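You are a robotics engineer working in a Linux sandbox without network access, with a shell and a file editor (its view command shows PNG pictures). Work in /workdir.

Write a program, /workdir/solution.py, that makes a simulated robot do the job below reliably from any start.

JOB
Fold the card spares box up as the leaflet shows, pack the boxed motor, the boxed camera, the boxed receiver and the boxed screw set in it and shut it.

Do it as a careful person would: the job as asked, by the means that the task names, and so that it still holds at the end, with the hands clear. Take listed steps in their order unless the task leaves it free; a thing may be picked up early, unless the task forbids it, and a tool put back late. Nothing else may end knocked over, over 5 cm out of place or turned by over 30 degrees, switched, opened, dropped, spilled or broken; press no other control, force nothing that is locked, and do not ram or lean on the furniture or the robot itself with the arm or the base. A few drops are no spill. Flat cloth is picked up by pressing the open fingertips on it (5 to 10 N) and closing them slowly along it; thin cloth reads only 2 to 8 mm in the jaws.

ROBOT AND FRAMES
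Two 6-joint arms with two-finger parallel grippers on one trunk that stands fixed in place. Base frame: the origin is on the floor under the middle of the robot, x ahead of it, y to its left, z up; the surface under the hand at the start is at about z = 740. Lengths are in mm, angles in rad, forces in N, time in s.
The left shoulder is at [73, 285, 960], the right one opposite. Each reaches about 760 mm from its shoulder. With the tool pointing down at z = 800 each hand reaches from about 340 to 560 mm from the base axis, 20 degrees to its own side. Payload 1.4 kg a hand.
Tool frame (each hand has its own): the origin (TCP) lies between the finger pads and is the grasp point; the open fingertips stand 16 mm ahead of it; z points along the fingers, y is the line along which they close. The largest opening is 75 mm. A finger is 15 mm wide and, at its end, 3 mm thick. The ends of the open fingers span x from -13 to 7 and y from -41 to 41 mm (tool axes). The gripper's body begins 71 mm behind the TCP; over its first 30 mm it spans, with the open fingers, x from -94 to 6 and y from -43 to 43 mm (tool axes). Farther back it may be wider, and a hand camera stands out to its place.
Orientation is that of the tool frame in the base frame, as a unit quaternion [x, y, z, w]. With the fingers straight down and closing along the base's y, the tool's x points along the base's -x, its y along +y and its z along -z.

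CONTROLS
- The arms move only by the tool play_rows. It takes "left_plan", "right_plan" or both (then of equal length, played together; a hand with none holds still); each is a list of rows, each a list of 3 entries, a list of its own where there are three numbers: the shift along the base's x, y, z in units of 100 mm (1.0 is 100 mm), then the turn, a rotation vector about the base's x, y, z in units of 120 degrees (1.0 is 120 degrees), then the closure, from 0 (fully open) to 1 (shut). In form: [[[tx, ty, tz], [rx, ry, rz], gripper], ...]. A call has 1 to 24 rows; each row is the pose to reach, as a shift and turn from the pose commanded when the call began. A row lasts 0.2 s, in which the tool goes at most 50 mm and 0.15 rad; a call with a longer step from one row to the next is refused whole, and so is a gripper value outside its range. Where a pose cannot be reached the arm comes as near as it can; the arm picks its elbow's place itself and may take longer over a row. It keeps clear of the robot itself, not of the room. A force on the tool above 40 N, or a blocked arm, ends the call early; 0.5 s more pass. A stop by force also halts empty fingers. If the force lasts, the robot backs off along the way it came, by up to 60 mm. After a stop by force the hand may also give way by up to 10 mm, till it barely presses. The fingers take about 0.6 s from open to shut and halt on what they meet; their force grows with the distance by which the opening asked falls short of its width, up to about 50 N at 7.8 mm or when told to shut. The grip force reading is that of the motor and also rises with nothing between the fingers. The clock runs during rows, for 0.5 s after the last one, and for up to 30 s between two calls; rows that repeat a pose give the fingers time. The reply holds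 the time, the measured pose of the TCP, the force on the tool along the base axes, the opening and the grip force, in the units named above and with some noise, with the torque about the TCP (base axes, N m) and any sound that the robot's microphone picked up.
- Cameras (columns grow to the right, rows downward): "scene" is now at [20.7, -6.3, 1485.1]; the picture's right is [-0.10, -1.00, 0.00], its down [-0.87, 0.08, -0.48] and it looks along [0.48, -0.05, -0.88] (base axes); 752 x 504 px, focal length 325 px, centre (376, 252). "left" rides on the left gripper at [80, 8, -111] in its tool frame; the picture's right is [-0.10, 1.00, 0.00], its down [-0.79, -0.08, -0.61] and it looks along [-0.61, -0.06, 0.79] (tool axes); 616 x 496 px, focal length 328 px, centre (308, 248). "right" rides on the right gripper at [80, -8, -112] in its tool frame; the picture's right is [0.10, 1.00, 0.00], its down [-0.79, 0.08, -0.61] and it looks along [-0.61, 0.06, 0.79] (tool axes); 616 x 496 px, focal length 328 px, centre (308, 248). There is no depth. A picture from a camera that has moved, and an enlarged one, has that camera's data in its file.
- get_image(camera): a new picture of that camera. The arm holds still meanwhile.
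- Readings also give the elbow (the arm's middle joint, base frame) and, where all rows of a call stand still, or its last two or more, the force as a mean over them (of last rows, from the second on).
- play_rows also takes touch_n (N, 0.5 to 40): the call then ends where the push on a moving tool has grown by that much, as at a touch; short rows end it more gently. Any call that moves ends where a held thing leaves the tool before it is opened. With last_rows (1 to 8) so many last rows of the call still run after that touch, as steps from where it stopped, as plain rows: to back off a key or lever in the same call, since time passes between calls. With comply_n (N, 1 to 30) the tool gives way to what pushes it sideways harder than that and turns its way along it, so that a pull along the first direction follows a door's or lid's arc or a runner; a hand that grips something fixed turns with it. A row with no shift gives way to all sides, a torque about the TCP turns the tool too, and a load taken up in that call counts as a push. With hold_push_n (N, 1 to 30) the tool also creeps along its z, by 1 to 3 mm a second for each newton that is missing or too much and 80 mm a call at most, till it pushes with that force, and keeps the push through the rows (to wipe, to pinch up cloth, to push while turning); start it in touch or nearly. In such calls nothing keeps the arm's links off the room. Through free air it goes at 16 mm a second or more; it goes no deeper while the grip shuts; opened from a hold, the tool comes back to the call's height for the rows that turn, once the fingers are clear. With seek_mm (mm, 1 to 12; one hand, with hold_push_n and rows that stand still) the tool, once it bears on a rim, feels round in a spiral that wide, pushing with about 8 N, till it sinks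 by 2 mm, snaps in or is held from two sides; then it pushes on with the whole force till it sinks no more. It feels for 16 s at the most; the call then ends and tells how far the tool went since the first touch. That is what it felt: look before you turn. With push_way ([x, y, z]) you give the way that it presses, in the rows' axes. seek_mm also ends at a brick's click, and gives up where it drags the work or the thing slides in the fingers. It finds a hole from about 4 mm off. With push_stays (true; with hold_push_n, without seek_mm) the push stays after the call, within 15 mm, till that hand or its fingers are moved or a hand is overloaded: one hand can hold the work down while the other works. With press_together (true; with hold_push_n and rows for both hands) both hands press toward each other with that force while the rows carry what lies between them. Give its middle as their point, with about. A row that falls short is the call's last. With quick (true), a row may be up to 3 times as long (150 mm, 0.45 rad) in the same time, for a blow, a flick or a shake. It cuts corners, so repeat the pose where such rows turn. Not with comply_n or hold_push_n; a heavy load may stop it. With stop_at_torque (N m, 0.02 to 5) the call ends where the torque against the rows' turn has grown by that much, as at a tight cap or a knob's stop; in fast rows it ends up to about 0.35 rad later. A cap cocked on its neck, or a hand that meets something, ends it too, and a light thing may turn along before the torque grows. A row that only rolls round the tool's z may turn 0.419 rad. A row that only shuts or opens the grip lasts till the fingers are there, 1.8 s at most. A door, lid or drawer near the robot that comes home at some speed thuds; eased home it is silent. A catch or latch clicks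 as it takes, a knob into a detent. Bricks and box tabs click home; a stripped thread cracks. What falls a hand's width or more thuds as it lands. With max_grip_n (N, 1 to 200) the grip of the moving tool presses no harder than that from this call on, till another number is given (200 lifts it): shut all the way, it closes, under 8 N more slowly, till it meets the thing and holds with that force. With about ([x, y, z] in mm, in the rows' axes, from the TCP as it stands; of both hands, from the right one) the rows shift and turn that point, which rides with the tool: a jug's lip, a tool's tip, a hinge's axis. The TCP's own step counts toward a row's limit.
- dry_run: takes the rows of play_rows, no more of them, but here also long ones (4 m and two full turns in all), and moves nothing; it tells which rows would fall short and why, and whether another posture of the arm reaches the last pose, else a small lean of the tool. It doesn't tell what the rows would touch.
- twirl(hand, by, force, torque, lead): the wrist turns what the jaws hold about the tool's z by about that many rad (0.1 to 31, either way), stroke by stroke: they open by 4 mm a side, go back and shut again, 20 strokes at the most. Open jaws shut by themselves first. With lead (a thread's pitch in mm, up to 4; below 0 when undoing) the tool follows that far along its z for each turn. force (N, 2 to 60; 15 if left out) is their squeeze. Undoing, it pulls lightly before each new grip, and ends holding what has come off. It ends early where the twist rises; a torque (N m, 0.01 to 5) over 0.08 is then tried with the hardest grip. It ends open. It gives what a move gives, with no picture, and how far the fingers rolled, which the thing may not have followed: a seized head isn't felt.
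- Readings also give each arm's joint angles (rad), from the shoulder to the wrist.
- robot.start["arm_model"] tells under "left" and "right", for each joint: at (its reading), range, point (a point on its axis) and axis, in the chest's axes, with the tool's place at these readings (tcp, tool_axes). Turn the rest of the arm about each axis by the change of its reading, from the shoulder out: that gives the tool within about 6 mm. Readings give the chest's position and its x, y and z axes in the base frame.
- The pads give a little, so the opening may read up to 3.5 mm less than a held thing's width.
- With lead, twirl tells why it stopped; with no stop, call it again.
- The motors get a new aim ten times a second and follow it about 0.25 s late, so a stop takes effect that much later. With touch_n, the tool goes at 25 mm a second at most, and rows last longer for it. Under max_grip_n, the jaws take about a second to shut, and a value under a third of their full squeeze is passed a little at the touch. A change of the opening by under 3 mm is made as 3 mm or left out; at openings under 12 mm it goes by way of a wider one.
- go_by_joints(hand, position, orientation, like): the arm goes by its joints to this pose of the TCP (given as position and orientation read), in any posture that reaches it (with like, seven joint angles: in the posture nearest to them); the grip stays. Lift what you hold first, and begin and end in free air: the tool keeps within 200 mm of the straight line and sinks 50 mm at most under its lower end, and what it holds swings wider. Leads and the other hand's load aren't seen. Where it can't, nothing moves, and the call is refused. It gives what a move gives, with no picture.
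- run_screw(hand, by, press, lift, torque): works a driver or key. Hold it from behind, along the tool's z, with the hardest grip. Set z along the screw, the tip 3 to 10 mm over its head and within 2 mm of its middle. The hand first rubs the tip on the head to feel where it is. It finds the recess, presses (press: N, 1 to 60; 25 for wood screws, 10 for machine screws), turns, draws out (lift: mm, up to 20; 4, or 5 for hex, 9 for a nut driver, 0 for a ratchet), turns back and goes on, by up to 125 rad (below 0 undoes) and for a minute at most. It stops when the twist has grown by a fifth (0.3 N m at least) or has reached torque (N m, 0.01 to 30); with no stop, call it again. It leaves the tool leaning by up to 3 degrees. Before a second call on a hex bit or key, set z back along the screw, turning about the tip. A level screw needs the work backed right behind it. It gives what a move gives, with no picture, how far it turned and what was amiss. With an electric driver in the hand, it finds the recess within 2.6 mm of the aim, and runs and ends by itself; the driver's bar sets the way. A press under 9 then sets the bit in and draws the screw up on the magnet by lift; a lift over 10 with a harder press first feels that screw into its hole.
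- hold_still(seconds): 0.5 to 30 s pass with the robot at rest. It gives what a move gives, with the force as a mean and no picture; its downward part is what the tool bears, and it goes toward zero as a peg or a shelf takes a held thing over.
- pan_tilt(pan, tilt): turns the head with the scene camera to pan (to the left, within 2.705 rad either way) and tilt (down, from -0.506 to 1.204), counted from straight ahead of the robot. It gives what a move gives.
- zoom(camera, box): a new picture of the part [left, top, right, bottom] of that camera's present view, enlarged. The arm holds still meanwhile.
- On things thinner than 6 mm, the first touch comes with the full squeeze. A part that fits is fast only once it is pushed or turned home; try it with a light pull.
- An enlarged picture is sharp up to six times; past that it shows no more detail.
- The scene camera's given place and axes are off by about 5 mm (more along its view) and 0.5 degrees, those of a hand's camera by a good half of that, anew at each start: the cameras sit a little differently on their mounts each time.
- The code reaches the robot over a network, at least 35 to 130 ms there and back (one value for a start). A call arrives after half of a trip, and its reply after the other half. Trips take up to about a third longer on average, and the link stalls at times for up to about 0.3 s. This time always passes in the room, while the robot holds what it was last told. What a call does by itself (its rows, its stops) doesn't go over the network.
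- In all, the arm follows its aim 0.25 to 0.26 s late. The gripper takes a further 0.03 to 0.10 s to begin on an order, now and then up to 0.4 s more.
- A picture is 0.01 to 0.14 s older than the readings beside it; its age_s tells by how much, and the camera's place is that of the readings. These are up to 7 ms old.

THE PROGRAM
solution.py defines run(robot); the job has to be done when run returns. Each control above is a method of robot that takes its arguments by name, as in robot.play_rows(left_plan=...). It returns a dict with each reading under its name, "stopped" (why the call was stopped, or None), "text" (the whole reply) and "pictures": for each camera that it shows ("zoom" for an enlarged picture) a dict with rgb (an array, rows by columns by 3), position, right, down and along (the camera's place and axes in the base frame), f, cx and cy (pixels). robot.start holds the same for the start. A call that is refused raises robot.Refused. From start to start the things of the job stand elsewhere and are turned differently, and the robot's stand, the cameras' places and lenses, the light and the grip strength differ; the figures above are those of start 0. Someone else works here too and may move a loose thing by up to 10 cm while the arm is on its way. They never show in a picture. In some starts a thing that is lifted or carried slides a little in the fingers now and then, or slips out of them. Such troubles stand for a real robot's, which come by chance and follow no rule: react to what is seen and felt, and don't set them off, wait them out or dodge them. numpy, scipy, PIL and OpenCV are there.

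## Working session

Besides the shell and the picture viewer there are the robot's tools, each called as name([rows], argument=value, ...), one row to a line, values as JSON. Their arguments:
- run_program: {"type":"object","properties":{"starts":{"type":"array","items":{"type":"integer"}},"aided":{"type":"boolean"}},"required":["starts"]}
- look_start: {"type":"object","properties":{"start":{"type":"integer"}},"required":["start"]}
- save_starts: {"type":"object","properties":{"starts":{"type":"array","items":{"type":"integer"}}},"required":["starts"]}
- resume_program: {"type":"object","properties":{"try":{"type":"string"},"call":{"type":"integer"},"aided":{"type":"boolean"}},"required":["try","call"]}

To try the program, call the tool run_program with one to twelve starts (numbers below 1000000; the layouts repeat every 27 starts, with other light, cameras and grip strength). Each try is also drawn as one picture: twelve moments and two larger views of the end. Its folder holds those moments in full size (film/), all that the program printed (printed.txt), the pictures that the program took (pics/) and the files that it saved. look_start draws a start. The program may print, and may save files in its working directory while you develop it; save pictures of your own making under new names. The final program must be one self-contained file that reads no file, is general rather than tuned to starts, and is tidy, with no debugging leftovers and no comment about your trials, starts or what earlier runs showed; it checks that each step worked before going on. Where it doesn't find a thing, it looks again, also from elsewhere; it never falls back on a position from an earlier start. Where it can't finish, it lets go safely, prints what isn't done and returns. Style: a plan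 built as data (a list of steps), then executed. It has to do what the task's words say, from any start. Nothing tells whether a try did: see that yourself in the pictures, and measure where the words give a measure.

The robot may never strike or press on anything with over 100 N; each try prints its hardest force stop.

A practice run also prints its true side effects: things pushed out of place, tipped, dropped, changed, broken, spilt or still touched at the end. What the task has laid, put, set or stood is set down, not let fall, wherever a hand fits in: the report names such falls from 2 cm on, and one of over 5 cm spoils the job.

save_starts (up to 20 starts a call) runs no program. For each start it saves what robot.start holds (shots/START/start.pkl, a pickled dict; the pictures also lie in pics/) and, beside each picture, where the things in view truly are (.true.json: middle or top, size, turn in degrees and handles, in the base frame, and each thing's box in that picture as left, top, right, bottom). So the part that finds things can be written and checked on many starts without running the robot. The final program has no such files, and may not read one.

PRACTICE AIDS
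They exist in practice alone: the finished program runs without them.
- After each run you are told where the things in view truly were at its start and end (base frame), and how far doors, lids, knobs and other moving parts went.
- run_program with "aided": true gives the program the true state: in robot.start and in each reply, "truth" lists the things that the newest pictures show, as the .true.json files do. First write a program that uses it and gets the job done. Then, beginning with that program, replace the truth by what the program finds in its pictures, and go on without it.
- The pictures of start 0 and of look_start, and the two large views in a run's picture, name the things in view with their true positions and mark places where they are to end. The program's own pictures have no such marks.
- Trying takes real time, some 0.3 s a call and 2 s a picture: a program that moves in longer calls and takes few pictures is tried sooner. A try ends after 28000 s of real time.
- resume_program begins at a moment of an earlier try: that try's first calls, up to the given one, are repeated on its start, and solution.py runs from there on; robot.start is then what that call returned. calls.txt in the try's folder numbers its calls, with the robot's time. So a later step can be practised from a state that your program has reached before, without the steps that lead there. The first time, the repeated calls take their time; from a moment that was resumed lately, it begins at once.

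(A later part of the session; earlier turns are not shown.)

```bash
cd /workdir && cat src/35_track.py src/37_parts.py src/40_calib.py
```

```text
# ---------------------------------------------------------------- seeing the folded box

def card_mesh():
    """The panels' corners with their owners, and faces as (owner, corners, outward normal, is a cut edge)."""
    corners, owners, faces = [], [], []
    for owner, (panel, (_, _, _, outline)) in enumerate(PANELS.items()):
        count, ring, grown = len(outline), len(corners) + np.arange(len(outline)), np.array(outline, float)
        creases = [PANELS[flap][1:3] for flap in FLAPS if panel in (flap, PANELS[flap][0])]
        for pair in np.c_[np.arange(count), np.roll(np.arange(count), -1)]:
            ends = np.array(outline)[pair]
            normal = np.cross(unit(vec(*ends[1] - ends[0], 0)), Z)
            if all(np.abs((ends - middle) @ out).max() > 2 for middle, out in creases):
                faces.append((owner, np.r_[ring[pair], ring[pair[::-1]] + count], normal, True))
                grown[pair] -= 0.4 * normal[:2]
            else:
                grown[pair] += 1.0 * normal[:2]
        faces += [(owner, ring, -Z, False), (owner, ring + count, Z, False)]
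        corners += [(u, v, w) for w in (0, CARD) for u, v in grown]
        owners += [owner] * 2 * count
    return np.array(corners), np.array(owners), faces


CORNERS, CORNER_OWNER, FACES = card_mesh()
FACE_OWNER, FACE_CORNER, FACE_NORMAL, FACE_CUT = (
    np.array(column) for column in zip(*[(owner, ring[0], normal, cut) for owner, ring, normal, cut in FACES]))
FIRST_CORNER = np.searchsorted(CORNER_OWNER, np.arange(len(PANELS)))


def box_corners(box):
    """All corners where they are, and each panel's turn and shift."""
    R, p = (np.array(column) for column in zip(*map(box.placing, PANELS)))
    return np.einsum("nij,nj->ni", R[CORNER_OWNER], CORNERS) + p[CORNER_OWNER], R, p


def painting_order(eye, points, pixels, R, p):
    """Each panel's place in an order in which none is painted before one that it hides."""
    normals = R[:, :, 2] * np.sign(np.sum((eye - p) * R[:, :, 2], 1))[:, None]
    over = points @ normals.T - np.sum((p + HINGE_LEVEL * R[:, :, 2]) * normals, 1)
    low, high = np.minimum.reduceat(pixels, FIRST_CORNER), np.maximum.reduceat(pixels, FIRST_CORNER)
    overlap = np.all((low[:, None] < high[None]) & (low[None] < high[:, None]), 2)
    hides = overlap & (np.maximum.reduceat(over, FIRST_CORNER) > 3) & (np.minimum.reduceat(over, FIRST_CORNER).T < -3)
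    waiting, order = hides.sum(1), np.zeros(len(p), int)
    for place in range(len(p)):
        panel = waiting.argmin()
        order[panel], waiting[panel] = place, 99
        waiting -= hides[:, panel]
    return order


LOOKS = dict(table=(0, -0.55), cut=(-0.15, -1.0), up=(0.3, 0), inside=(0.27, -0.45), outside=(0.15, -0.6))
GAIN = vec(1.0, 0.3)
PLATE = np.array([(x, y, 893.0) for x in (0, 153) for y in (-420, 420)])
UNDER_LID = np.array([panel not in ("front wall", "wall top") for panel in PANELS])


class View:
    """A scene picture, laid out on the table's level, in two tones: how little it is like wood, and how bright."""

    def __init__(self, camera, points, margin, hidden=()):
        self.camera, self.eye, self.corner, self.levels = camera, camera.p, np.zeros(2), {}
        spots = self.spots(points)
        self.corner = np.floor(spots.min(0) - margin)
        self.size = (8 * np.ceil((np.ptp(spots, axis=0) + 2 * margin) / 8)).astype(int)
        level = np.log(camera.rgb.astype(np.float32) + 8)
        self.tones = self.flatten(np.dstack([level[..., 2] - level[..., 0], level[..., 2]]) * GAIN.astype(np.float32))
        self.free = self.flatten(np.pad(np.ones(np.subtract(level.shape[:2], 2), np.float32), 1))
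        for shape in (PLATE, *hidden):
            cv2.fillConvexPoly(self.free, cv2.convexHull(self.pixels(shape)), 0.0, shift=4)

    def flatten(self, image):
        return self.camera.plan_view(image, self.corner, self.size, 1.0, TABLE)

    def spots(self, points):
        """Where the camera sees points against the table."""
        depth = np.maximum(self.eye[2] - points[:, 2:], 50.0)
        return self.eye[:2] + (points[:, :2] - self.eye[:2]) * (self.eye[2] - TABLE) / depth - self.corner

    def point(self, spot, level):
        return self.eye[:2] + (spot + self.corner - self.eye[:2]) * (self.eye[2] - level) / (self.eye[2] - TABLE)

    def pixels(self, points):
        return np.ascontiguousarray(np.round(16 * self.spots(points)[:, ::-1]), np.int32)

    def paint(self, box):
        points, R, p = box_corners(box)
        pixels = self.pixels(points)
        normals = np.einsum("nij,nj->ni", R[FACE_OWNER], FACE_NORMAL)
        facing = np.flatnonzero(np.sum((self.eye - points[FACE_CORNER]) * normals, 1) > 0)
        inner = np.sum((self.eye - p) * R[:, :, 2], 1, keepdims=True) > 0
        upright = np.where(inner, LOOKS["inside"], LOOKS["outside"])
        tones = upright + (LOOKS["up"] - upright) * np.maximum(np.where(inner, 1, -1) * R[:, 2:, 2], -0.2)
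        tones[:, 1] -= UNDER_LID * inner[:, 0] * np.interp(box.folds["back wall"] + box.folds["lid"], (85, 120), (0, 1.2))
        tones = ((np.where(FACE_CUT[:, None], LOOKS["cut"], tones[FACE_OWNER]) - LOOKS["table"]) * GAIN * 200 + 128).tolist()
        image = np.full((*self.size, 2), 128, np.uint8)
        order = painting_order(self.eye, points, pixels, R, p)
        for face in facing[np.argsort(order[FACE_OWNER[facing]], kind="stable")]:
            cv2.fillPoly(image, [pixels[FACES[face][1]]], tones[face], shift=4)
        return image

    @staticmethod
    def detail(image, scale):
        """What is left of an image between grains of this size and five times that."""
        while scale > 1:
            image, scale = cv2.resize(image, None, fx=0.5, fy=0.5, interpolation=cv2.INTER_LINEAR), scale // 2
        image = image.astype(np.float32)
        return image - cv2.GaussianBlur(image, (9, 9), 2.0)

    def seen(self, scale):
        if scale not in self.levels:
            free = cv2.erode(self.free[scale // 2::scale, scale // 2::scale], np.ones((5, 5)))
            self.levels[scale] = np.clip(200 * self.detail(self.tones, scale), -45, 45), np.dstack([free, free])
        return self.levels[scale]

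    def misfit(self, box, scale):
        seen, free = self.seen(scale)
        return ((self.detail(self.paint(box), scale) - seen) * free).ravel()


# Per number of a box: the step that moves an edge by about a millimetre, and how far it is usually off.
NUMBERS = ["x", "y", "heading", "pitch", *FLAPS]
STEP = vec(*({"x": 1, "y": 1, "heading": 0.3, "pitch": 0.5, "back wall": 0.5, "lid": 0.6, "front wall": 0.9}.get(name, 1.5)
             for name in NUMBERS))
DOUBT = vec(*({"x": 8, "y": 8, "heading": 3, "pitch": 3, "back wall": 3, "lid": 2, "wall top": 2, "inner wall": 2}.get(name, 5)
              for name in NUMBERS))
TRUST = 10.0
NOISE = {2: 1500.0, 4: 800.0, 8: 400.0}
FRONT = ("front wall", "wall top", "inner wall")
LOCKED = dict(zip(FRONT, (90, 80, 100)), **{hand + part: 90 for hand in HANDS for part in (" side", " front ear")})


class Fit:
    """The search for the box that, painted, looks most like a view."""

    def __init__(self, view, expected, fixed):
        self.view, self.mean, self.x = view, expected.numbers(), expected.numbers()
        self.free = np.array([name not in fixed for name in NUMBERS])

    def box(self):
        return Box.of(self.x)

    def cost(self, x, scale):
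        misfit = self.view.misfit(Box.of(x), scale)
        return misfit @ misfit / NOISE[scale] + TRUST * np.log1p(((x - self.mean) / DOUBT) ** 2).sum()

    def match(self):
        """How much of the painted box's edges is seen."""
        seen, free = self.view.seen(2)
        painted = self.view.detail(self.view.paint(self.box()), 2) * free
        return float(np.sum(painted * seen) / (np.sum(painted ** 2) + 1))

    def choose(self, candidates, scale):
        self.x = min([self.x, *candidates], key=lambda x: self.cost(x, scale))

    def shift(self, turns, reach, scale):
        """Try the box, turned by so many degrees, at all places within reach."""
        seen, free = self.view.seen(scale)
        count, candidates = reach // scale, []
        padded = np.pad(seen * free, ((count, count), (count, count), (0, 0)))
        for turn in turns:
            x = self.x + turn * np.eye(len(NUMBERS))[2]
            match = cv2.matchTemplate(padded, self.view.detail(self.view.paint(Box.of(x)), scale), cv2.TM_CCORR)
            x[:2] += (np.array(np.unravel_index(match.argmax(), match.shape)) - count) * scale
            candidates.append(x)
        self.choose(candidates, scale)

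    def swing(self, panels, angles, scale):
        """Try panels at these angles."""
        which = [NUMBERS.index(panel) for panel in panels]
        if self.free[which].all():
            candidates = np.tile(self.x, (len(angles), 1))
            candidates[:, which] = np.reshape(angles, (len(angles), -1))
            self.choose(candidates, scale)

    def refine(self, scale, rounds):
        probes = np.diag(STEP * scale * 0.4)[self.free]
        for _ in range(rounds):
            slopes = np.array([self.view.misfit(Box.of(self.x + d), scale) - self.view.misfit(Box.of(self.x - d), scale)
                               for d in probes]) / 2
            pull = TRUST * probes / (DOUBT ** 2 + (self.x - self.mean) ** 2)
            curvature = slopes @ slopes.T / NOISE[scale] + pull @ probes.T
            slope = slopes @ self.view.misfit(self.box(), scale) / NOISE[scale] + pull @ (self.x - self.mean)
            step = -np.linalg.solve(curvature, slope) @ probes
            self.choose([self.x + share * step for share in (0.5, 1, 2, 4)], scale)

    def solve(self):
        self.shift((-8, -4, 0, 4, 8), 32, 4)
        self.refine(4, 2)
        self.swing(("back wall", "lid"), [(back, lid) for back in range(0, 91, 9) for lid in range(0, back + 19, 13)], 8)
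        self.swing(FRONT, [(front, *curl) for front in range(0, 91, 9) for curl in ((1, 1), (45, 5), (25, 25), (54, 58))], 4)
        for panel in FLAPS:
            if panel not in FRONT:
                low, high = (-15, 125) if "ear" in panel else (-2, 100)
                self.swing([panel], np.arange(low, high, 4 * STEP[NUMBERS.index(panel)]), 4)
        self.refine(4, 2)
        self.refine(2, 3)
        return self


# ---------------------------------------------------------------- seeing the tray and the parts

# Part: its length, width and height, its colour, and where it goes in the box.
Kind = namedtuple("Kind", "size colour place")
PARTS = {
    "boxed receiver": Kind((54, 34, 20), "blue", (33, 38)),
    "boxed screw set": Kind((48, 34, 22), "green", (33, -36)),
    "boxed motor": Kind((44, 44, 30), "black", (-22, 38)),
    "boxed camera": Kind((52, 38, 28), "orange", (-22, -36)),
}
PART_LEVEL = TABLE + 3
BLOCK = np.array(list(np.ndindex(2, 2, 2))) - (0.5, 0.5, 0)
BLOCK_EDGES = np.array([(a, b) for a in range(8) for b in range(a) if np.abs(BLOCK[a] - BLOCK[b]).sum() == 1])


class Part(namedtuple("Part", "middle heading size")):
    """A boxed part as it lies: size is its extent along its heading, across that, and upward."""

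    def corners(self):
        return vec(*self.middle, PART_LEVEL) + (BLOCK * self.size) @ rz(self.heading).T


def ramp(values, low, high):
    return np.clip((values - low) / (high - low), 0, 1)


class Colours:
    """A view, sorted into white print and the colours under it."""

    def __init__(self, view):
        self.view = view
        level = view.flatten(np.log(cv2.GaussianBlur(view.camera.rgb.astype(np.float32), (0, 0), 0.6) + 8))
        bare = cv2.morphologyEx(level, cv2.MORPH_OPEN, cv2.getStructuringElement(cv2.MORPH_ELLIPSE, (11, 11)))
        red, green, blue = np.moveaxis(bare, 2, 0)
        bright = np.percentile(red[view.free > 0.5], 90)
        self.dark = ramp(bright - bare.max(2), 0.3, 0.55) * ramp(-np.ptp(bare, axis=2), -0.42, -0.27)
        self.print = ramp((level - bare)[..., :2].min(2) + (level - bare)[..., 2], 0.5, 1.1) * view.free
        self.share = {"blue": ramp(blue - red, 0.25, 0.55), "green": ramp(green - np.maximum(red, blue), 0.08, 0.25),
                      "orange": ramp(red - green, 0.33, 0.5) * ramp(red - blue, 0.5, 0.8), "black": self.dark}
        self.slopes = np.stack(np.gradient(cv2.GaussianBlur(bare, (0, 0), 0.9), axis=(0, 1)), 2) * view.free[..., None, None]

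    def pick(self, image, spots):
        rows, cols = np.moveaxis(np.clip(np.round(spots).astype(int), 0, self.view.size - 1), -1, 0)
        return image[rows, cols]

    def tray(self):
        """The dark square, or None."""
        scale, half, best = 2, 80, (0.0, None)
        dark = np.maximum.reduce(list(self.share.values()))
        seen = np.pad(cv2.resize((dark - 0.5) * self.view.free, None, fx=1 / scale, fy=1 / scale, interpolation=cv2.INTER_AREA), half)
        offsets = scale * (np.stack(np.mgrid[:2 * half + 1, :2 * half + 1], -1) - half)
        for heading in rad(np.arange(-44, 45, 1.5)):
            out = np.abs(offsets @ rz(heading)[:2, :2]).max(2) - 1.01 * Tray.HALF
            template = -np.sign(out) * (np.abs(out) < 14) / np.sum(np.abs(out) < 14)
            _, score, _, (col, row) = cv2.minMaxLoc(cv2.matchTemplate(seen, template.astype(np.float32), cv2.TM_CCORR))
            if 2 * score > best[0]:
                best = 2 * score, Tray(self.view.point(scale * (vec(row, col) + 0.25), TABLE + 6), heading)
        return best[1] if best[0] > 0.45 else None

    def likeness(self, colour, part, shifts):
        """How well a part, shifted so, lies on edges and covers print on its colour."""
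        corners = part.corners()
        spots = self.view.spots(corners)
        facing = ((self.view.eye - corners) @ rz(part.heading) * np.sign(BLOCK - (0, 0, 0.5))) > 0
        shown = BLOCK_EDGES[(facing[BLOCK_EDGES[:, 0]] & facing[BLOCK_EDGES[:, 1]]).any(1)]
        ways = spots[shown[:, 1]] - spots[shown[:, 0]]
        lengths = np.linalg.norm(ways, axis=1) + 1e-6
        along = spots[shown[:, 0], None] + np.linspace(0.1, 0.9, 9)[:, None] * ways[:, None]
        slopes = self.pick(self.slopes, along + shifts[:, None, None])
        across = np.linalg.norm(np.einsum("senic,ei->senc", slopes, ways[:, ::-1] * (1, -1) / lengths[:, None]), axis=3)
        edges = np.mean(across / (across + 0.06), 2) @ lengths / lengths.sum()
        grid = (np.array(list(np.ndindex(7, 7))) + 0.5) / 7
        top = spots[1] + grid @ (spots[[5, 3]] - spots[1]) + shifts[:, None]
        share = self.pick(self.share[colour], top)
        lettered = np.mean(share * self.pick(cv2.blur(self.print, (7, 7)), top), 1)
        return edges + 0.4 * share.mean(1) + np.minimum(lettered, 0.3)

    def settle(self, colour, part, turns, reach, step):
        shifts = step * (np.array(list(np.ndindex(2 * reach + 1, 2 * reach + 1))) - reach)
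        tried = [part._replace(heading=part.heading + rad(turn)) for turn in turns]
        scores = np.array([self.likeness(colour, turned, shifts) for turned in tried])
        turn, shift = np.unravel_index(scores.argmax(), scores.shape)
        return scores.max(), tried[turn]._replace(middle=part.middle + 0.97 * shifts[shift])

    def part(self, kind):
        """The best match for a part, lying on any of its faces, and its score."""
        share, (length, width, height), found = self.share[kind.colour] * self.view.free, kind.size, []
        hint = cv2.GaussianBlur(share * (0.15 + self.print), (0, 0), 11) - cv2.GaussianBlur(share * (0.15 + self.print), (0, 0), 35)
        for _ in range(3):
            _, peak, _, (col, row) = cv2.minMaxLoc(hint)
            cv2.circle(hint, (col, row), 30, 0, -1)
            middle = self.view.point(vec(row, col), PART_LEVEL + height)
            for size, doubt in (((width, length, height), 0), ((height, length, width), 0.05), ((height, width, length), 0.08)):
                if peak > 0.02 or not found:
                    _, part = self.settle(kind.colour, Part(middle, 0.0, size), range(-90, 90, 6), 7, 2.0)
                    score, part = self.settle(kind.colour, part, range(-4, 5), 3, 0.7)
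                    found.append((score - doubt, part))
        return max(found, key=lambda match: match[0])
# ---------------------------------------------------------------- finding the blank, calibrating the arms

# Wrist pitch, swing and roll (degrees) of the views from which a hand looks at the blank.
CALIBRATION_VIEWS = [(85, 0, 0), (75, 25, 60), (55, -15, 100), (95, -25, 45), (60, 0, 0), (95, 25, -45),
                     (55, 15, -100), (75, -25, -60), (90, 0, -90), (70, 20, 0), (90, 0, 90), (70, -20, 0)]


def rest_pose(hand):
    return vec(300, 345 * SIDE[hand], 985), ry(rad(-12)) @ DOWN, 0.0


def park(rig, hands=HANDS):
    rig.travel({hand: rest_pose(hand) for hand in hands})


def blank_corners(middle, angle, margin=25):
    grown = OUTLINE + margin * np.sign(OUTLINE)
    return np.c_[grown, np.zeros(len(grown))] @ rz(angle).T + vec(*middle, TABLE)


def find_blank(rig):
    """Middle and heading of the flat blank; levels the scene camera on it."""
    wide = rig.overview([(x, y, TABLE) for x in (120, 820) for y in (-250, 500)])
    middle, angle = search_blank(wide)
    close = rig.overview(blank_corners(middle, angle))
    fitted, _, hits = fit_camera(close, middle, angle)
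    if hits < 250:
        return None
    rig.scene = rig.scene.placed(fitted.p, fitted.R)
    return middle, angle


def viewpoint(arm, target, pitch, swing, roll):
    """A pose with these wrist angles from which the hand camera sees target, or None."""
    toward = unit((target - arm.base) * vec(1, 1, 0))
    R = rz(np.arctan2(toward[1], toward[0])) @ ry(rad(pitch)) @ rz(rad(swing)) @ rx(rad(roll)) @ TOOL_AT_ZERO
    sight = R @ arm.mount[1] @ unit([0, -0.22, 1])
    offset = R @ (arm.mount[0] - TCP_TO_TIP)
    if sight[2] > -0.35:
        return None
    tip = target - sight * (105 + offset[2]) / -sight[2] - offset
    for retreat in range(0, 200, 15):
        if slack(arm.joints(tip - retreat * toward, R)) > 0.15:
            return tip - retreat * toward, R, 0.0
    return None


def fit_arm(arm, views):
    """Adapt the arm's errors to views of (joint readings, camera pose, covariance); their misfits."""
    whiteners = []
    for q, p, _, covariance in views:
        _, _, points, axes = chain(arm.hand, q)
        play = np.c_[axes, np.cross(axes, p - points)].T * rad([0.1, 0.04, 0.05, 0.1, 0.1, 0.1])
        floor = np.diag(np.r_[rad([0.05] * 3), 0.2, 0.2, 0.2] ** 2)
        whiteners.append(np.linalg.inv(np.linalg.cholesky(covariance + play @ play.T + floor)))

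    def misfits(x):
        rows = []
        for (q, p, R, _), whitener in zip(views, whiteners):
            lens_p, lens_R = arm.lens(q, arm.ERROR_MEAN + x * arm.ERROR_SPREAD)
            rows.append(whitener @ np.r_[logm(lens_R @ R.T), lens_p - p])
        return np.array(rows)

    x = (arm.error - arm.ERROR_MEAN) / arm.ERROR_SPREAD
    x = least_squares(lambda x: np.r_[misfits(x).ravel(), x], x, loss="soft_l1", f_scale=2.0, max_nfev=15).x
    arm.error = arm.ERROR_MEAN + x * arm.ERROR_SPREAD
    return np.sqrt(np.mean(misfits(x) ** 2, 1))


def calibrate(rig, hand, middle, angle):
    """Look at the flat blank from several sides to learn where the fingertips truly are."""
    arm, views = rig.arm[hand], []
    target = vec(*middle, TABLE) + rz(angle) @ vec(10, 0, 0)
    for angles in CALIBRATION_VIEWS:
        pose = viewpoint(arm, target, *angles)
        if pose is None:
            continue
        rig.travel({hand: pose})
        camera = rig.look(hand)
        if len(views) < 2:
            camera = search_camera(camera, arm.pose()[0], middle, angle)
        camera, covariance, hits = fit_camera(camera, middle, angle)

        if hits > 110 and np.sqrt(covariance.diagonal()[3:].max()) < 3:
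            views.append((arm.q, camera.p, camera.R, covariance))
            misfit = fit_arm(arm, views)
            if len(views) >= 8:
                break
    park(rig, [hand])
    if len(views) < 5 or np.median(misfit) > 2.5:
        raise Failed("the %s hand's camera could not be set against the blank" % hand)
    dbg(hand, "misfit", misfit)
```

```bash
cd /workdir && cat src/50_fold.py
```

```text
# ---------------------------------------------------------------- basic moves

SAFE_HEIGHT = TABLE + 120
FINGER_EDGE = 6.0


def contact(point, R, offset, opening, push=NO_PUSH):
    """The pose that brings the spot at offset (tool axes, from between the fingertips) to point."""
    return point - R @ np.array(offset, float), R, opening, np.array(push, float)


def lifted(pose, height):
    return pose[0] + height * Z, pose[1], pose[2]


def drawn_back(pose, distance):
    return pose[0] - distance * pose[1][:, 2], pose[1], pose[2]


def pushing(pose, push):
    return pose[0], pose[1], pose[2], np.array(push, float)


def reaching_lean(arm, point):
    """By how many degrees a hand has to lean toward its shoulder to reach so far."""
    return float(np.clip((norm((arm.base - point)[:2]) - 440) / 5.2, 0, 45))


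def standing(arm, point, side=None, lean=0.0, camera=None):
    """Fingers down, the hand leaning by lean degrees toward side, and toward its shoulder as far as the reach asks.

    The camera faces the shoulder, or as nearly the given way as the wrist allows.
    """
    home = (arm.base - point) * vec(1, 1, 0)
    slope = np.tan(rad(lean)) * unit(home if side is None else side)
    slope = slope + unit(home) * max(0.0, np.tan(rad(reaching_lean(arm, point))) - slope @ unit(home))
    turn = 0.0 if camera is None else np.arctan2(np.cross(home, camera)[2], home @ camera)
    return frame(-Z - slope, rz(np.clip(turn, -rad(98), rad(98))) @ home)


def approach(rig, goals, height=SAFE_HEIGHT):
    """Go up, across, and down to poses in free air."""
    rig.move({hand: [lifted(rig.goal(hand), max(0.0, height - rig.goal(hand)[0][2]))] for hand in goals}, 120)
    rig.travel({hand: lifted(pose, max(0.0, height - pose[0][2])) for hand, pose in goals.items()})
    rig.travel(goals)


def press_down(rig, poses, force):
    approach(rig, {hand: lifted(pose, 20) for hand, pose in poses.items()})
    rig.move({hand: [pose] + [pushing(lifted(pose, -3), -share * force * Z) for share in np.linspace(0, 1, 8)]
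              for hand, pose in poses.items()}, 30)


def let_up(rig, hands, height=30.0):
    poses = {hand: rig.goal(hand) for hand in hands}
    rig.move({hand: [pose[:3], drawn_back(lifted(pose, height / 2), height / 2)] for hand, pose in poses.items()}, 50)


def check_grip(rig, hand, thing, least=1.0, most=6.0):
    if not least <= rig.arm[hand].width <= most:
        raise Failed("the %s hand did not get hold of the %s" % (hand, thing))


def hold_pose(box, hand, u, v, lean=22.0, turn=0.0):
    """Both open fingertips on the card, one behind the other, the hand leaning to its own side."""
    s = SIDE[hand]
    R = box.R @ rz(s * rad(turn)) @ rx(-s * rad(lean)) @ frame(-Z, s * Y)
    return contact(box.at(u, v, CARD), R, (FINGER_EDGE, 0, 0), FULL_OPENING)


def turned_about(pose, pivot, turn):
    return pivot + expm(turn) @ (pose[0] - pivot), expm(turn) @ pose[1], *pose[2:]


# ---------------------------------------------------------------- folding

def lay_blank(work):
    """Take the flat blank between two fingertips, by its side edges, and slide it to its place."""
    rig, way = work.rig, way_to(work.box, *work.place("flat"))

    def merit(u):
        spot = way[0].at(u, -142, 0)
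        return min(work.tray.gap(spot), 32) - 0.1 * abs(spot[0] - 400)

    along = max(range(-60, 61, 15), key=merit)

    def fingers(*stages):
        """Each stage is the blank's place, the tips' gap to its edges, their height, their squeeze and their press."""
        paths = {}
        for hand, s in SIDE.items():
            lean = 1.3 * max(reaching_lean(rig.arm[hand], box.at(along, 150 * s, 0)) for box in way)
            R = ry(-rad(lean)) @ rx(s * rad(4)) @ frame(-Z, -X)
            paths[hand] = [contact(box.at(along, s * (145 + gap), height), box.R @ R, (FINGER_EDGE * min(1, lean / 5), 0, 0), 0.0,
                                   box.R @ vec(0, -s * squeeze, -down)) for box, gap, height, squeeze, down in stages]
        return paths

    approach(rig, {hand: poses[0][:3] for hand, poses in fingers((way[0], 10, 15, 0, 0)).items()})
    rig.move(fingers((way[0], 10, -2, 0, 0), (way[0], 10, -2, 0, 2), (way[0], 0, -2, 1.5, 2), (way[0], 0, -2, 5, 2)), 25, rest=1)
    work.see("edges")
    rig.move(fingers(*[(box, 0, 3, 5, 0) for box in way]), 45, rest=2)
    work.see("there")
    rig.move(fingers((way[-1], 0, 0, 4, 0.5), (way[-1], 0, 0, 0, 0.5), (way[-1], 5, 2, 0, 0), (way[-1], 6, 45, 0, 0)), 40)
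    work.box = way[-1]


def prise_sides(work):
    """Get the left fingers under the left side, then bend both sides far enough that they stay off the table."""
    rig, box = work.rig, work.box
    first, second = (FINGER_EDGE, -39, 0), (FINGER_EDGE, 39, 0)

    def fingers(point, offset, lean, yaw=0, roll=0, push=(0, 0, 0)):
        R = box.R @ rz(rad(yaw)) @ ry(rad(roll)) @ rx(-rad(lean)) @ frame(-Z, -Y)
        return contact(box.at(*point), R, offset, FULL_OPENING, box.R @ vec(*push))

    press_down(rig, {"right": hold_pose(box, "right", 27, -115, 26)}, 24)
    approach(rig, {"left": fingers((60, 150, 15), first, -10, -8)})
    push = (0, -6, 0)
    rig.move({"left": [
        fingers((60, 149, 0), first, -10, -8),
        fingers((60, 149, 0), first, -10, -8, 0, (0, 0, -2)),
        fingers((60, 142, 0), first, -10, -8, 0, (0, -2, -2)),
        fingers((60, 142, 0), first, -10, -8, 0, (0, -6, -2)),
        fingers((60, 142, 21), first, -10, -8, 0, push),
        fingers((60, 142, 21), first, -10, -8, -12, push),
        fingers((60, 142, 21), first, -10, 0, -12, push),
        fingers((-18, 142, 5), second, -10, 5, -12, push),
        fingers((-18, 141, 22), (FINGER_EDGE, 39, -17), 0, 5, 0, (0, -4, 0)),
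        fingers((-18, 141, 22), (FINGER_EDGE, 39, -17), 25, 0, 0, (0, -3, 0))]}, 20)

    def arc(angle, force):
        a = rad(angle)
        point = (60, -96.5 + 238.6 * np.cos(a), 238.6 * np.sin(a))
        return fingers(point, (FINGER_EDGE, -39, -min(30, 2 * angle + 8)), np.interp(angle, (6, 18, 30, 68), (25, 35, 35, 15)),
                       -0.25 * (angle - 6), 0, (0, -force * np.sin(a) - np.interp(angle, (6, 20), (2, 0.5)), force * np.cos(a)))

    rig.move({"left": [arc(a, min(1.4, a / 15)) for a in (6, 12, 20, 30, 40, 50, 62)]}, 80, rest=2)
    rig.move({"left": [arc(a, max(0, a - 35) / 25) for a in (56, 50, 42, 30, 18)]}, 80)
    rig.move({"left": [drawn_back(rig.goal("left"), 60)]})

    def raised(tilt, slope, radius, opening):
        a, b = rad(tilt), rad(slope)
        tip = box.at(20, -96.5 + 193 * np.cos(a) + radius * np.cos(b), HINGE_LEVEL + 193 * np.sin(a) + radius * np.sin(b))
        return tip, box.folded("left side", slope).pinch("left side", 0, 0, -28, -1)[1], opening

    rig.travel({"left": raised(15, 32, 75, 60.0)})
    rig.move({"left": [raised(15, 32, 20, 60.0)]}, 60)
    rig.move({"left": [raised(15, 32, 20, 0.0)]}, rest=4)
    check_grip(rig, "left", "left side")
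    let_up(rig, ["right"], 60)
    park(rig, ["right"])
    rig.move({"left": [raised(tilt, slope, 20, 0.0) for tilt, slope in ((15, 38), (8, 45), (0, 55))]}, 60)
    work.box = box.folded("left side", 55).folded("right side", 18)
    work.see("laid")


def swing(work, hand, panel, grip, angles, down=3.0):
    """Turn a pinched panel about its crease through these angles."""
    steps = np.concatenate([np.linspace(a, b, 2 + int(abs(b - a) / 10)) for a, b in zip(angles, angles[1:])])
    work.rig.move({hand: [(*work.box.folded(panel, a).pinch(panel, *grip), 0.0, -down * Z) for a in steps]}, 60, rest=2)


def take_hold(work, hand, panel, grip, angle, opening=30.0):
    rig = work.rig
    pose = (*work.box.folded(panel, angle).pinch(panel, *grip), opening)
    approach(rig, {hand: drawn_back(pose, 45)})
    rig.move({hand: [pose]}, 50)
    rig.move({hand: [(*pose[:2], 0.0)]}, rest=4)
    check_grip(rig, hand, panel)


def scoop(work, hand, panel, grip, width, slope=40.0):
    """Pinch a panel that stands only a little off the table: the lower finger goes under, then the upper one shuts."""
    rig, box = work.rig, work.box
    along, _, skew, side = grip
    edge = box.pinch(panel, along, width, skew, side)[0] - 2.5 * Z
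    _, out, _, normal = box.folded(panel, slope).crease(panel)
    R = box.folded(panel, slope).pinch(panel, *grip)[1]
    depth = min(width - grip[1], (edge[2] - TABLE - 3) / out[2])
    lower, away = edge - depth * out, unit(out * vec(1, 1, 0))

    def jaws(back, opening):
        return lower + back * away + opening / 2 * normal, R, opening

    approach(rig, {hand: jaws(depth + 14, 34.0)})
    rig.move({hand: [jaws(0, 34.0), jaws(0, 11.0)]}, 25, rest=3)
    grip = (along, width - depth, skew, side)
    rig.move({hand: [(*box.folded(panel, slope).pinch(panel, *grip), 0.0)]}, 20, rest=3)
    check_grip(rig, hand, panel)
    work.box = box.folded(panel, slope)
    return grip


def withdraw(rig, hand, poses, speed=80):
    """Lead an opened hand away; card that springs after the fingers can end the first attempt."""
    try:
        rig.move({hand: poses}, speed)
    except Stopped as stop:
        if "left the tool" not in str(stop):
            raise
        rig.move({hand: poses[-1:]}, speed)


def let_go(work, hand, opening=30.0, distance=50.0):
    rig = work.rig
    pose = (*rig.goal(hand)[:2], opening)
    rig.move({hand: [rig.goal(hand)[:3]]})
    withdraw(rig, hand, [pose] * 3 + [drawn_back(pose, distance), lifted(drawn_back(pose, distance), 45)])


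def way_to(box, middle, heading):
    return [box.moved(box.middle + t * (middle - box.middle), box.heading + t * (heading - box.heading))
            for t in np.linspace(0, 1, 5)]


def fold_side(work, panel, grip, place):
    """Card springs back by nearly half, so bend the side far over, twice; then carry the box on by it."""
    angle = work.box.folds[panel]
    if panel == "left side" and min(angle, work.box.folds["right side"]) < 10:
        prise_sides(work)
    elif angle < 40:
        grip = scoop(work, "left", panel, grip, 45.6)
    else:
        take_hold(work, "left", panel, grip, angle)
        work.box = work.box.folded(panel, angle)
    for angles in ((work.box.folds[panel], 147), (147, 100, 147)):
        swing(work, "left", panel, grip, angles)
        work.rig.wait(10)
    swing(work, "left", panel, grip, (147, 85), 1.0)
    carry_by_side(work, panel, grip, place)


def carry_by_side(work, panel, grip, place):
    way = way_to(work.box.folded(panel, 85), *work.place(place))
    work.rig.move({"left": [(*box.pinch(panel, *grip), 0.0) for box in way]}, 50, rest=1)
    work.box = way[-1]
    let_go(work, "left", 36.0)


def set_back(work, panel, grip, place):
    take_hold(work, "left", panel, grip, work.box.folds[panel])
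    carry_by_side(work, panel, grip, place)


def leading_spot(R, normal, depth, opening=0.0):
    """The spot of the fingers, up to depth from their tips, that meets a face first which they push along normal."""
    corners = np.array([(x, y * (opening / 2 + 3 + 0.12 * z), -z) for z in (0, depth) for x in (6, -6 - 0.93 * z)
                        for y in (-1, 1)], float)
    lead = corners @ R.T @ normal
    weight = np.exp((lead - lead.max()) / 2.5)
    spot = weight @ corners / weight.sum()
    return spot + R.T @ normal * (lead.max() - spot @ R.T @ normal)


def fold_ear(work, hand, end):
    rig, box, s = work.rig, work.box, SIDE[hand]
    panel = "%s %s ear" % (hand, end)
    spot = box.at(106, -50 * s, CARD) if end == "back" else box.at(25, -40 * s, CARD)
    holder = standing(rig.arm[OTHER[hand]], spot, box.R @ (-s * Y), 24)
    press_down(rig, {OTHER[hand]: contact(spot, holder, (0, 0, 0), 0.0)}, 10 if end == "back" else 14)
    facing = 1.0 if panel == "left front ear" else -1.0

    def pose(angle, force, gap=0.0):
        middle, out, axis, normal = box.folded(panel, angle).crease(panel)
        camera = facing * box.folded(panel, min(angle + 30 * (facing > 0), 100)).crease(panel)[1]
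        side = box.R @ vec(np.interp(angle, (10, 70), (0.85, 0.15)) if end == "front" else 0.15, s, 0)
        if facing > 0:
            side = -box.folded(panel, min(angle, 120)).crease(panel)[3] * vec(1, 1, 0)
        R = standing(rig.arm[hand], middle + 40 * out, side, 25, camera)
        height = np.interp(angle, (0, 50, 100), (9, 14, 28))
        lead = R @ leading_spot(R, normal, 42 - height) @ normal
        tip = middle + np.interp(angle, (60, 110), (43, 39)) * out - (CARD / 2 + gap + lead) * normal
        return tip + axis * (TABLE + height - tip[2]) / axis[2], R, 0.0, force * normal

    start = min(box.folds[panel] - 3, 60)
    approach(rig, {hand: pose(start, 0, 10)[:3]})
    rig.move({hand: [pose(a, 0.8 + a / 150) for a in np.linspace(start, 50, 5)]}, 40)
    rig.move({hand: [pose(a, 0.8 + a / 150) for a in np.linspace(50, 145, 9)]}, 60, rest=3)
    work.see(panel)
    rig.move({hand: [pose(a, f, gap) for a, f, gap in ((120, 1.5, 0), (95, 0.5, 0), (70, 0, 6))]}, 80)
    let_up(rig, HANDS, 60)
    work.box = work.box.folded(panel, 80)


def rolled(box, front, top, inner):
    return box.folded("front wall", front).folded("wall top", top).folded("inner wall", inner)


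def raise_front(work):
    """Tip the box by its right side, put a finger under the front flap, and push the flap up and over."""
    rig, box = work.rig, work.box
    grip, angle = (15, 26, 10, 1), box.folds["right side"]

    def pin(folds, spot, depth, lean, push):
        R = box.R @ rx(-rad(lean)) @ frame(-Z, -Y)
        point = rolled(box, *folds).at(*spot, 0, "inner wall")
        edge = (FINGER_EDGE * np.cos(rad(min(sum(folds), 90))), (3 + 0.12 * depth) * min(1, sum(folds) / 45), -depth)
        return contact(point, R, edge * vec(1, np.sign(R[:, 1] @ box.R[:, 0]), 1), 0.0, box.R @ vec(*push))

    take_hold(work, "right", "right side", grip, angle)
    held = rig.goal("right")
    rig.move({"right": [turned_about(held, box.at(270, 0, 0), box.R[:, 1] * rad(8))]}, 40)
    under = pin((11, 4, 4), (-155, 83), 14, 38, (0, 0, 0))
    approach(rig, {"left": (under[0] + box.R @ vec(0, 45, 8), *under[1:])})
    rig.move({"left": [under]}, 40)
    work.see("under")
    rig.move({"right": [turned_about(held, box.at(270, 0, 0), box.R[:, 1] * rad(2))]}, 30)
    let_go(work, "right")
    box = box.moved(box.middle - box.R[:2, :2] @ vec(4, 6), box.heading)
    work.see("rests")
    hold = hold_pose(box, "right", 10, -25, 27, 10)
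    approach(rig, {"right": lifted(hold, 30)})
    rig.move({"right": [lifted(hold, 12)] + [pushing(hold, -20 * share * Z) for share in np.linspace(0, 1, 8)],
              "left": [under] + [pushing(under, box.R @ vec(0, -4, 2) * share) for share in np.linspace(0.3, 1, 8)]}, 30)
    work.see("held")
    rig.move({"left": [pin((20, 8, 8), (-155, 92.5), 18, 38, (1.5, -4, 5)),
                       pin((35, 10, 10), (-158, 92.5), 24, 38, (3.5, -3, 4))]}, 40)
    work.see("35")
    rig.move({"left": [pin((50, 10, 10), (-162, 92.5), 26, 38, (5, -1.5, 2.5)),
                       pin((70, 10, 10), (-162, 72), 0, 35, (5.5, 0, 0))]}, 40)
    work.see("70")
    rig.move({"left": [pin((88, 15, 15), (-162, 70), 0, 30, (8, 0, -3)),
                       pin((90, 30, 30), (-162, 70), 0, 25, (7, 0, -9))]}, 40, rest=3)
    work.see("over")
    rig.move({"left": [pin((75, 35, 35), (-162, 70), 0, 25, (3, 0, -5)), pin((45, 20, 20), (-162, 70), 0, 25, (0, 0, 0)),
                       pin((30, 20, 20), (-175, 80), 0, 25, (0, 0, 0))]}, 60)
    let_up(rig, HANDS, 60)
    work.box = rolled(box, 50, 1, 1)


def straighten_sides(work):
    """Push both sides upright from outside."""
    rig, box = work.rig, work.box

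    def finger(hand, angle, force):
        s, panel = SIDE[hand], hand + " side"
        point = box.folded(panel, angle).at(-10, 130 * s, 0, panel)
        R = standing(rig.arm[hand], point, box.R @ (s * Y), 30)
        normal = box.folded(panel, angle).crease(panel)[3]
        return contact(point, R, leading_spot(R, normal, 10), 0.0, force * normal)

    approach(rig, {hand: finger(hand, 55, 0)[:3] for hand in HANDS})
    rig.move({hand: [finger(hand, 80, 1), finger(hand, 95, 3)] for hand in HANDS}, 25, rest=12)
    work.see("upright")
    rig.move({hand: [finger(hand, 62, 0)] for hand in HANDS}, 30)
    let_up(rig, HANDS, 60)
    work.box = box.folded("left side", 85).folded("right side", 85)


def roll_front(work):
    """Push the inner wall over with one finger, squeeze it against the front wall, and press its tabs into the slots."""
    rig, box = work.rig, work.box

    def finger(folds, opening, push, gap=0.0):
        total = sum(folds)
        R = box.R @ ry(rad(np.interp(total, (55, 100), (7, -4)))) @ rx(-rad(33)) @ frame(-Z, Y)
        far = np.sign(R[:, 1] @ box.R[:, 0])
        edge = np.interp(total, (60, 90), (1, 0))
        spot = (FINGER_EDGE, far * (opening / 2 + np.interp(total, (60, 90, 170, 190), (4.5, 3, 3, 0))), -13 * edge)
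        point = rolled(box, *folds).at(-163 - 9.4 * edge, 25, -gap, "inner wall")
        return contact(point, R, spot, opening, box.R @ vec(push[0], 0, push[1]))

    def clamp(u, lean, opening, down, twist=0.0):
        return box.at(u, 24, 17), box.R @ ry(rad(lean)) @ rx(-rad(33)) @ frame(-Z, Y), opening, box.R @ vec(-twist, 0, -down)

    start = [box.folds[panel] for panel in ("front wall", "wall top", "inner wall")]
    if start[1] + start[2] < 70:
        path = [finger(start, 4, (0, 0), 12), finger(start, 4, (0, 0)), finger((70, 2, 1), 24, (1, 0)), finger((88, 5, 3), 50, (2.5, 0)),
                finger((91, 14, 8), 50, (6, -2)), finger((91, 35, 9), 50, (4.2, -4.2)), finger((90, 55, 12), 50, (2.4, -5.6)),
                finger((90, 70, 20), 50, (0.5, -7)), finger((90, 78, 35), 48, (-1, -6.5)), finger((90, 82, 50), 37, (-1, -5.5))]
    else:
        path = [lifted(clamp(-80, 0, 75.0, 0), 11), lifted(clamp(-60, 0, 75.0, 0), 19),
                pushing(lifted(clamp(-41, 0, 75.0, 0), 28), 3 * box.R[:, 0]), pushing(lifted(clamp(-56, -2, 44.0, 0), 30), 3 * box.R[:, 0]),
                finger((90, 62, 58), 44, (1, -3)), finger((90, 75, 60), 37, (-1, -5.5))]
    holder = {"right": hold_pose(box, "right", 45, -50, 30, 5)}
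    rig.heard.clear()
    press_down(rig, holder, 20)
    approach(rig, {"left": path[0][:3]})
    rig.move({"left": path[1:4]}, 40, rest=1)
    work.see("113")
    rig.move({"left": path[4:] + [finger((90, 82, 65), 29, (-1, -4.5))]}, 25, rest=2)
    work.see("237")
    rig.move({"left": [clamp(-68, -2, 31.0, 1)]}, 25)
    rig.move({"left": [clamp(-68, -2, 0.0, 0)]}, rest=3)
    check_grip(rig, "left", "rolled wall", 7.0, 26.0)
    for _ in range(3):
        work.see("shut")
        rig.move({"left": [clamp(-75, -2, 0.0, 0), clamp(-75, -14, 0.0, -2, -3)]}, 25, rest=2)
        work.see("back")
        rig.move({"left": [clamp(-75, -2, 0.0, 0)]}, 25, rest=1)
        work.see("again")
        let_up(rig, ["right"], 60)
        park(rig, ["right"])
        rig.move({"left": [clamp(-75, 1, 0.0, 8, 2), clamp(-75, 7, 0.0, 13, 6), clamp(-75, 14, 0.0, 16, 9)]}, 20, rest=3)
        work.see("leant")
        rig.move({"left": [clamp(-75, 12, 0.0, 8, 5), clamp(-75, 9, 0.0, 2, 1)]}, 60)
        if "click" in rig.heard:
            break
        rig.move({"left": [clamp(-75, -2, 0.0, 1)]}, 30)
        press_down(rig, holder, 20)
    locked = "click" in rig.heard
    free = lifted(clamp(-75, 8, 36.0, 0), 5) if locked else clamp(-75, -2, FULL_OPENING, 0)
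    withdraw(rig, "left", [(*free[:2], 0.0), free, free, free, drawn_back(free, 50 if locked else 75)])
    work.box = rolled(box, 90, 80, 100) if locked else rolled(box, 50, 54, 58)
    let_up(rig, ["right"], 0 if locked else 60)
```

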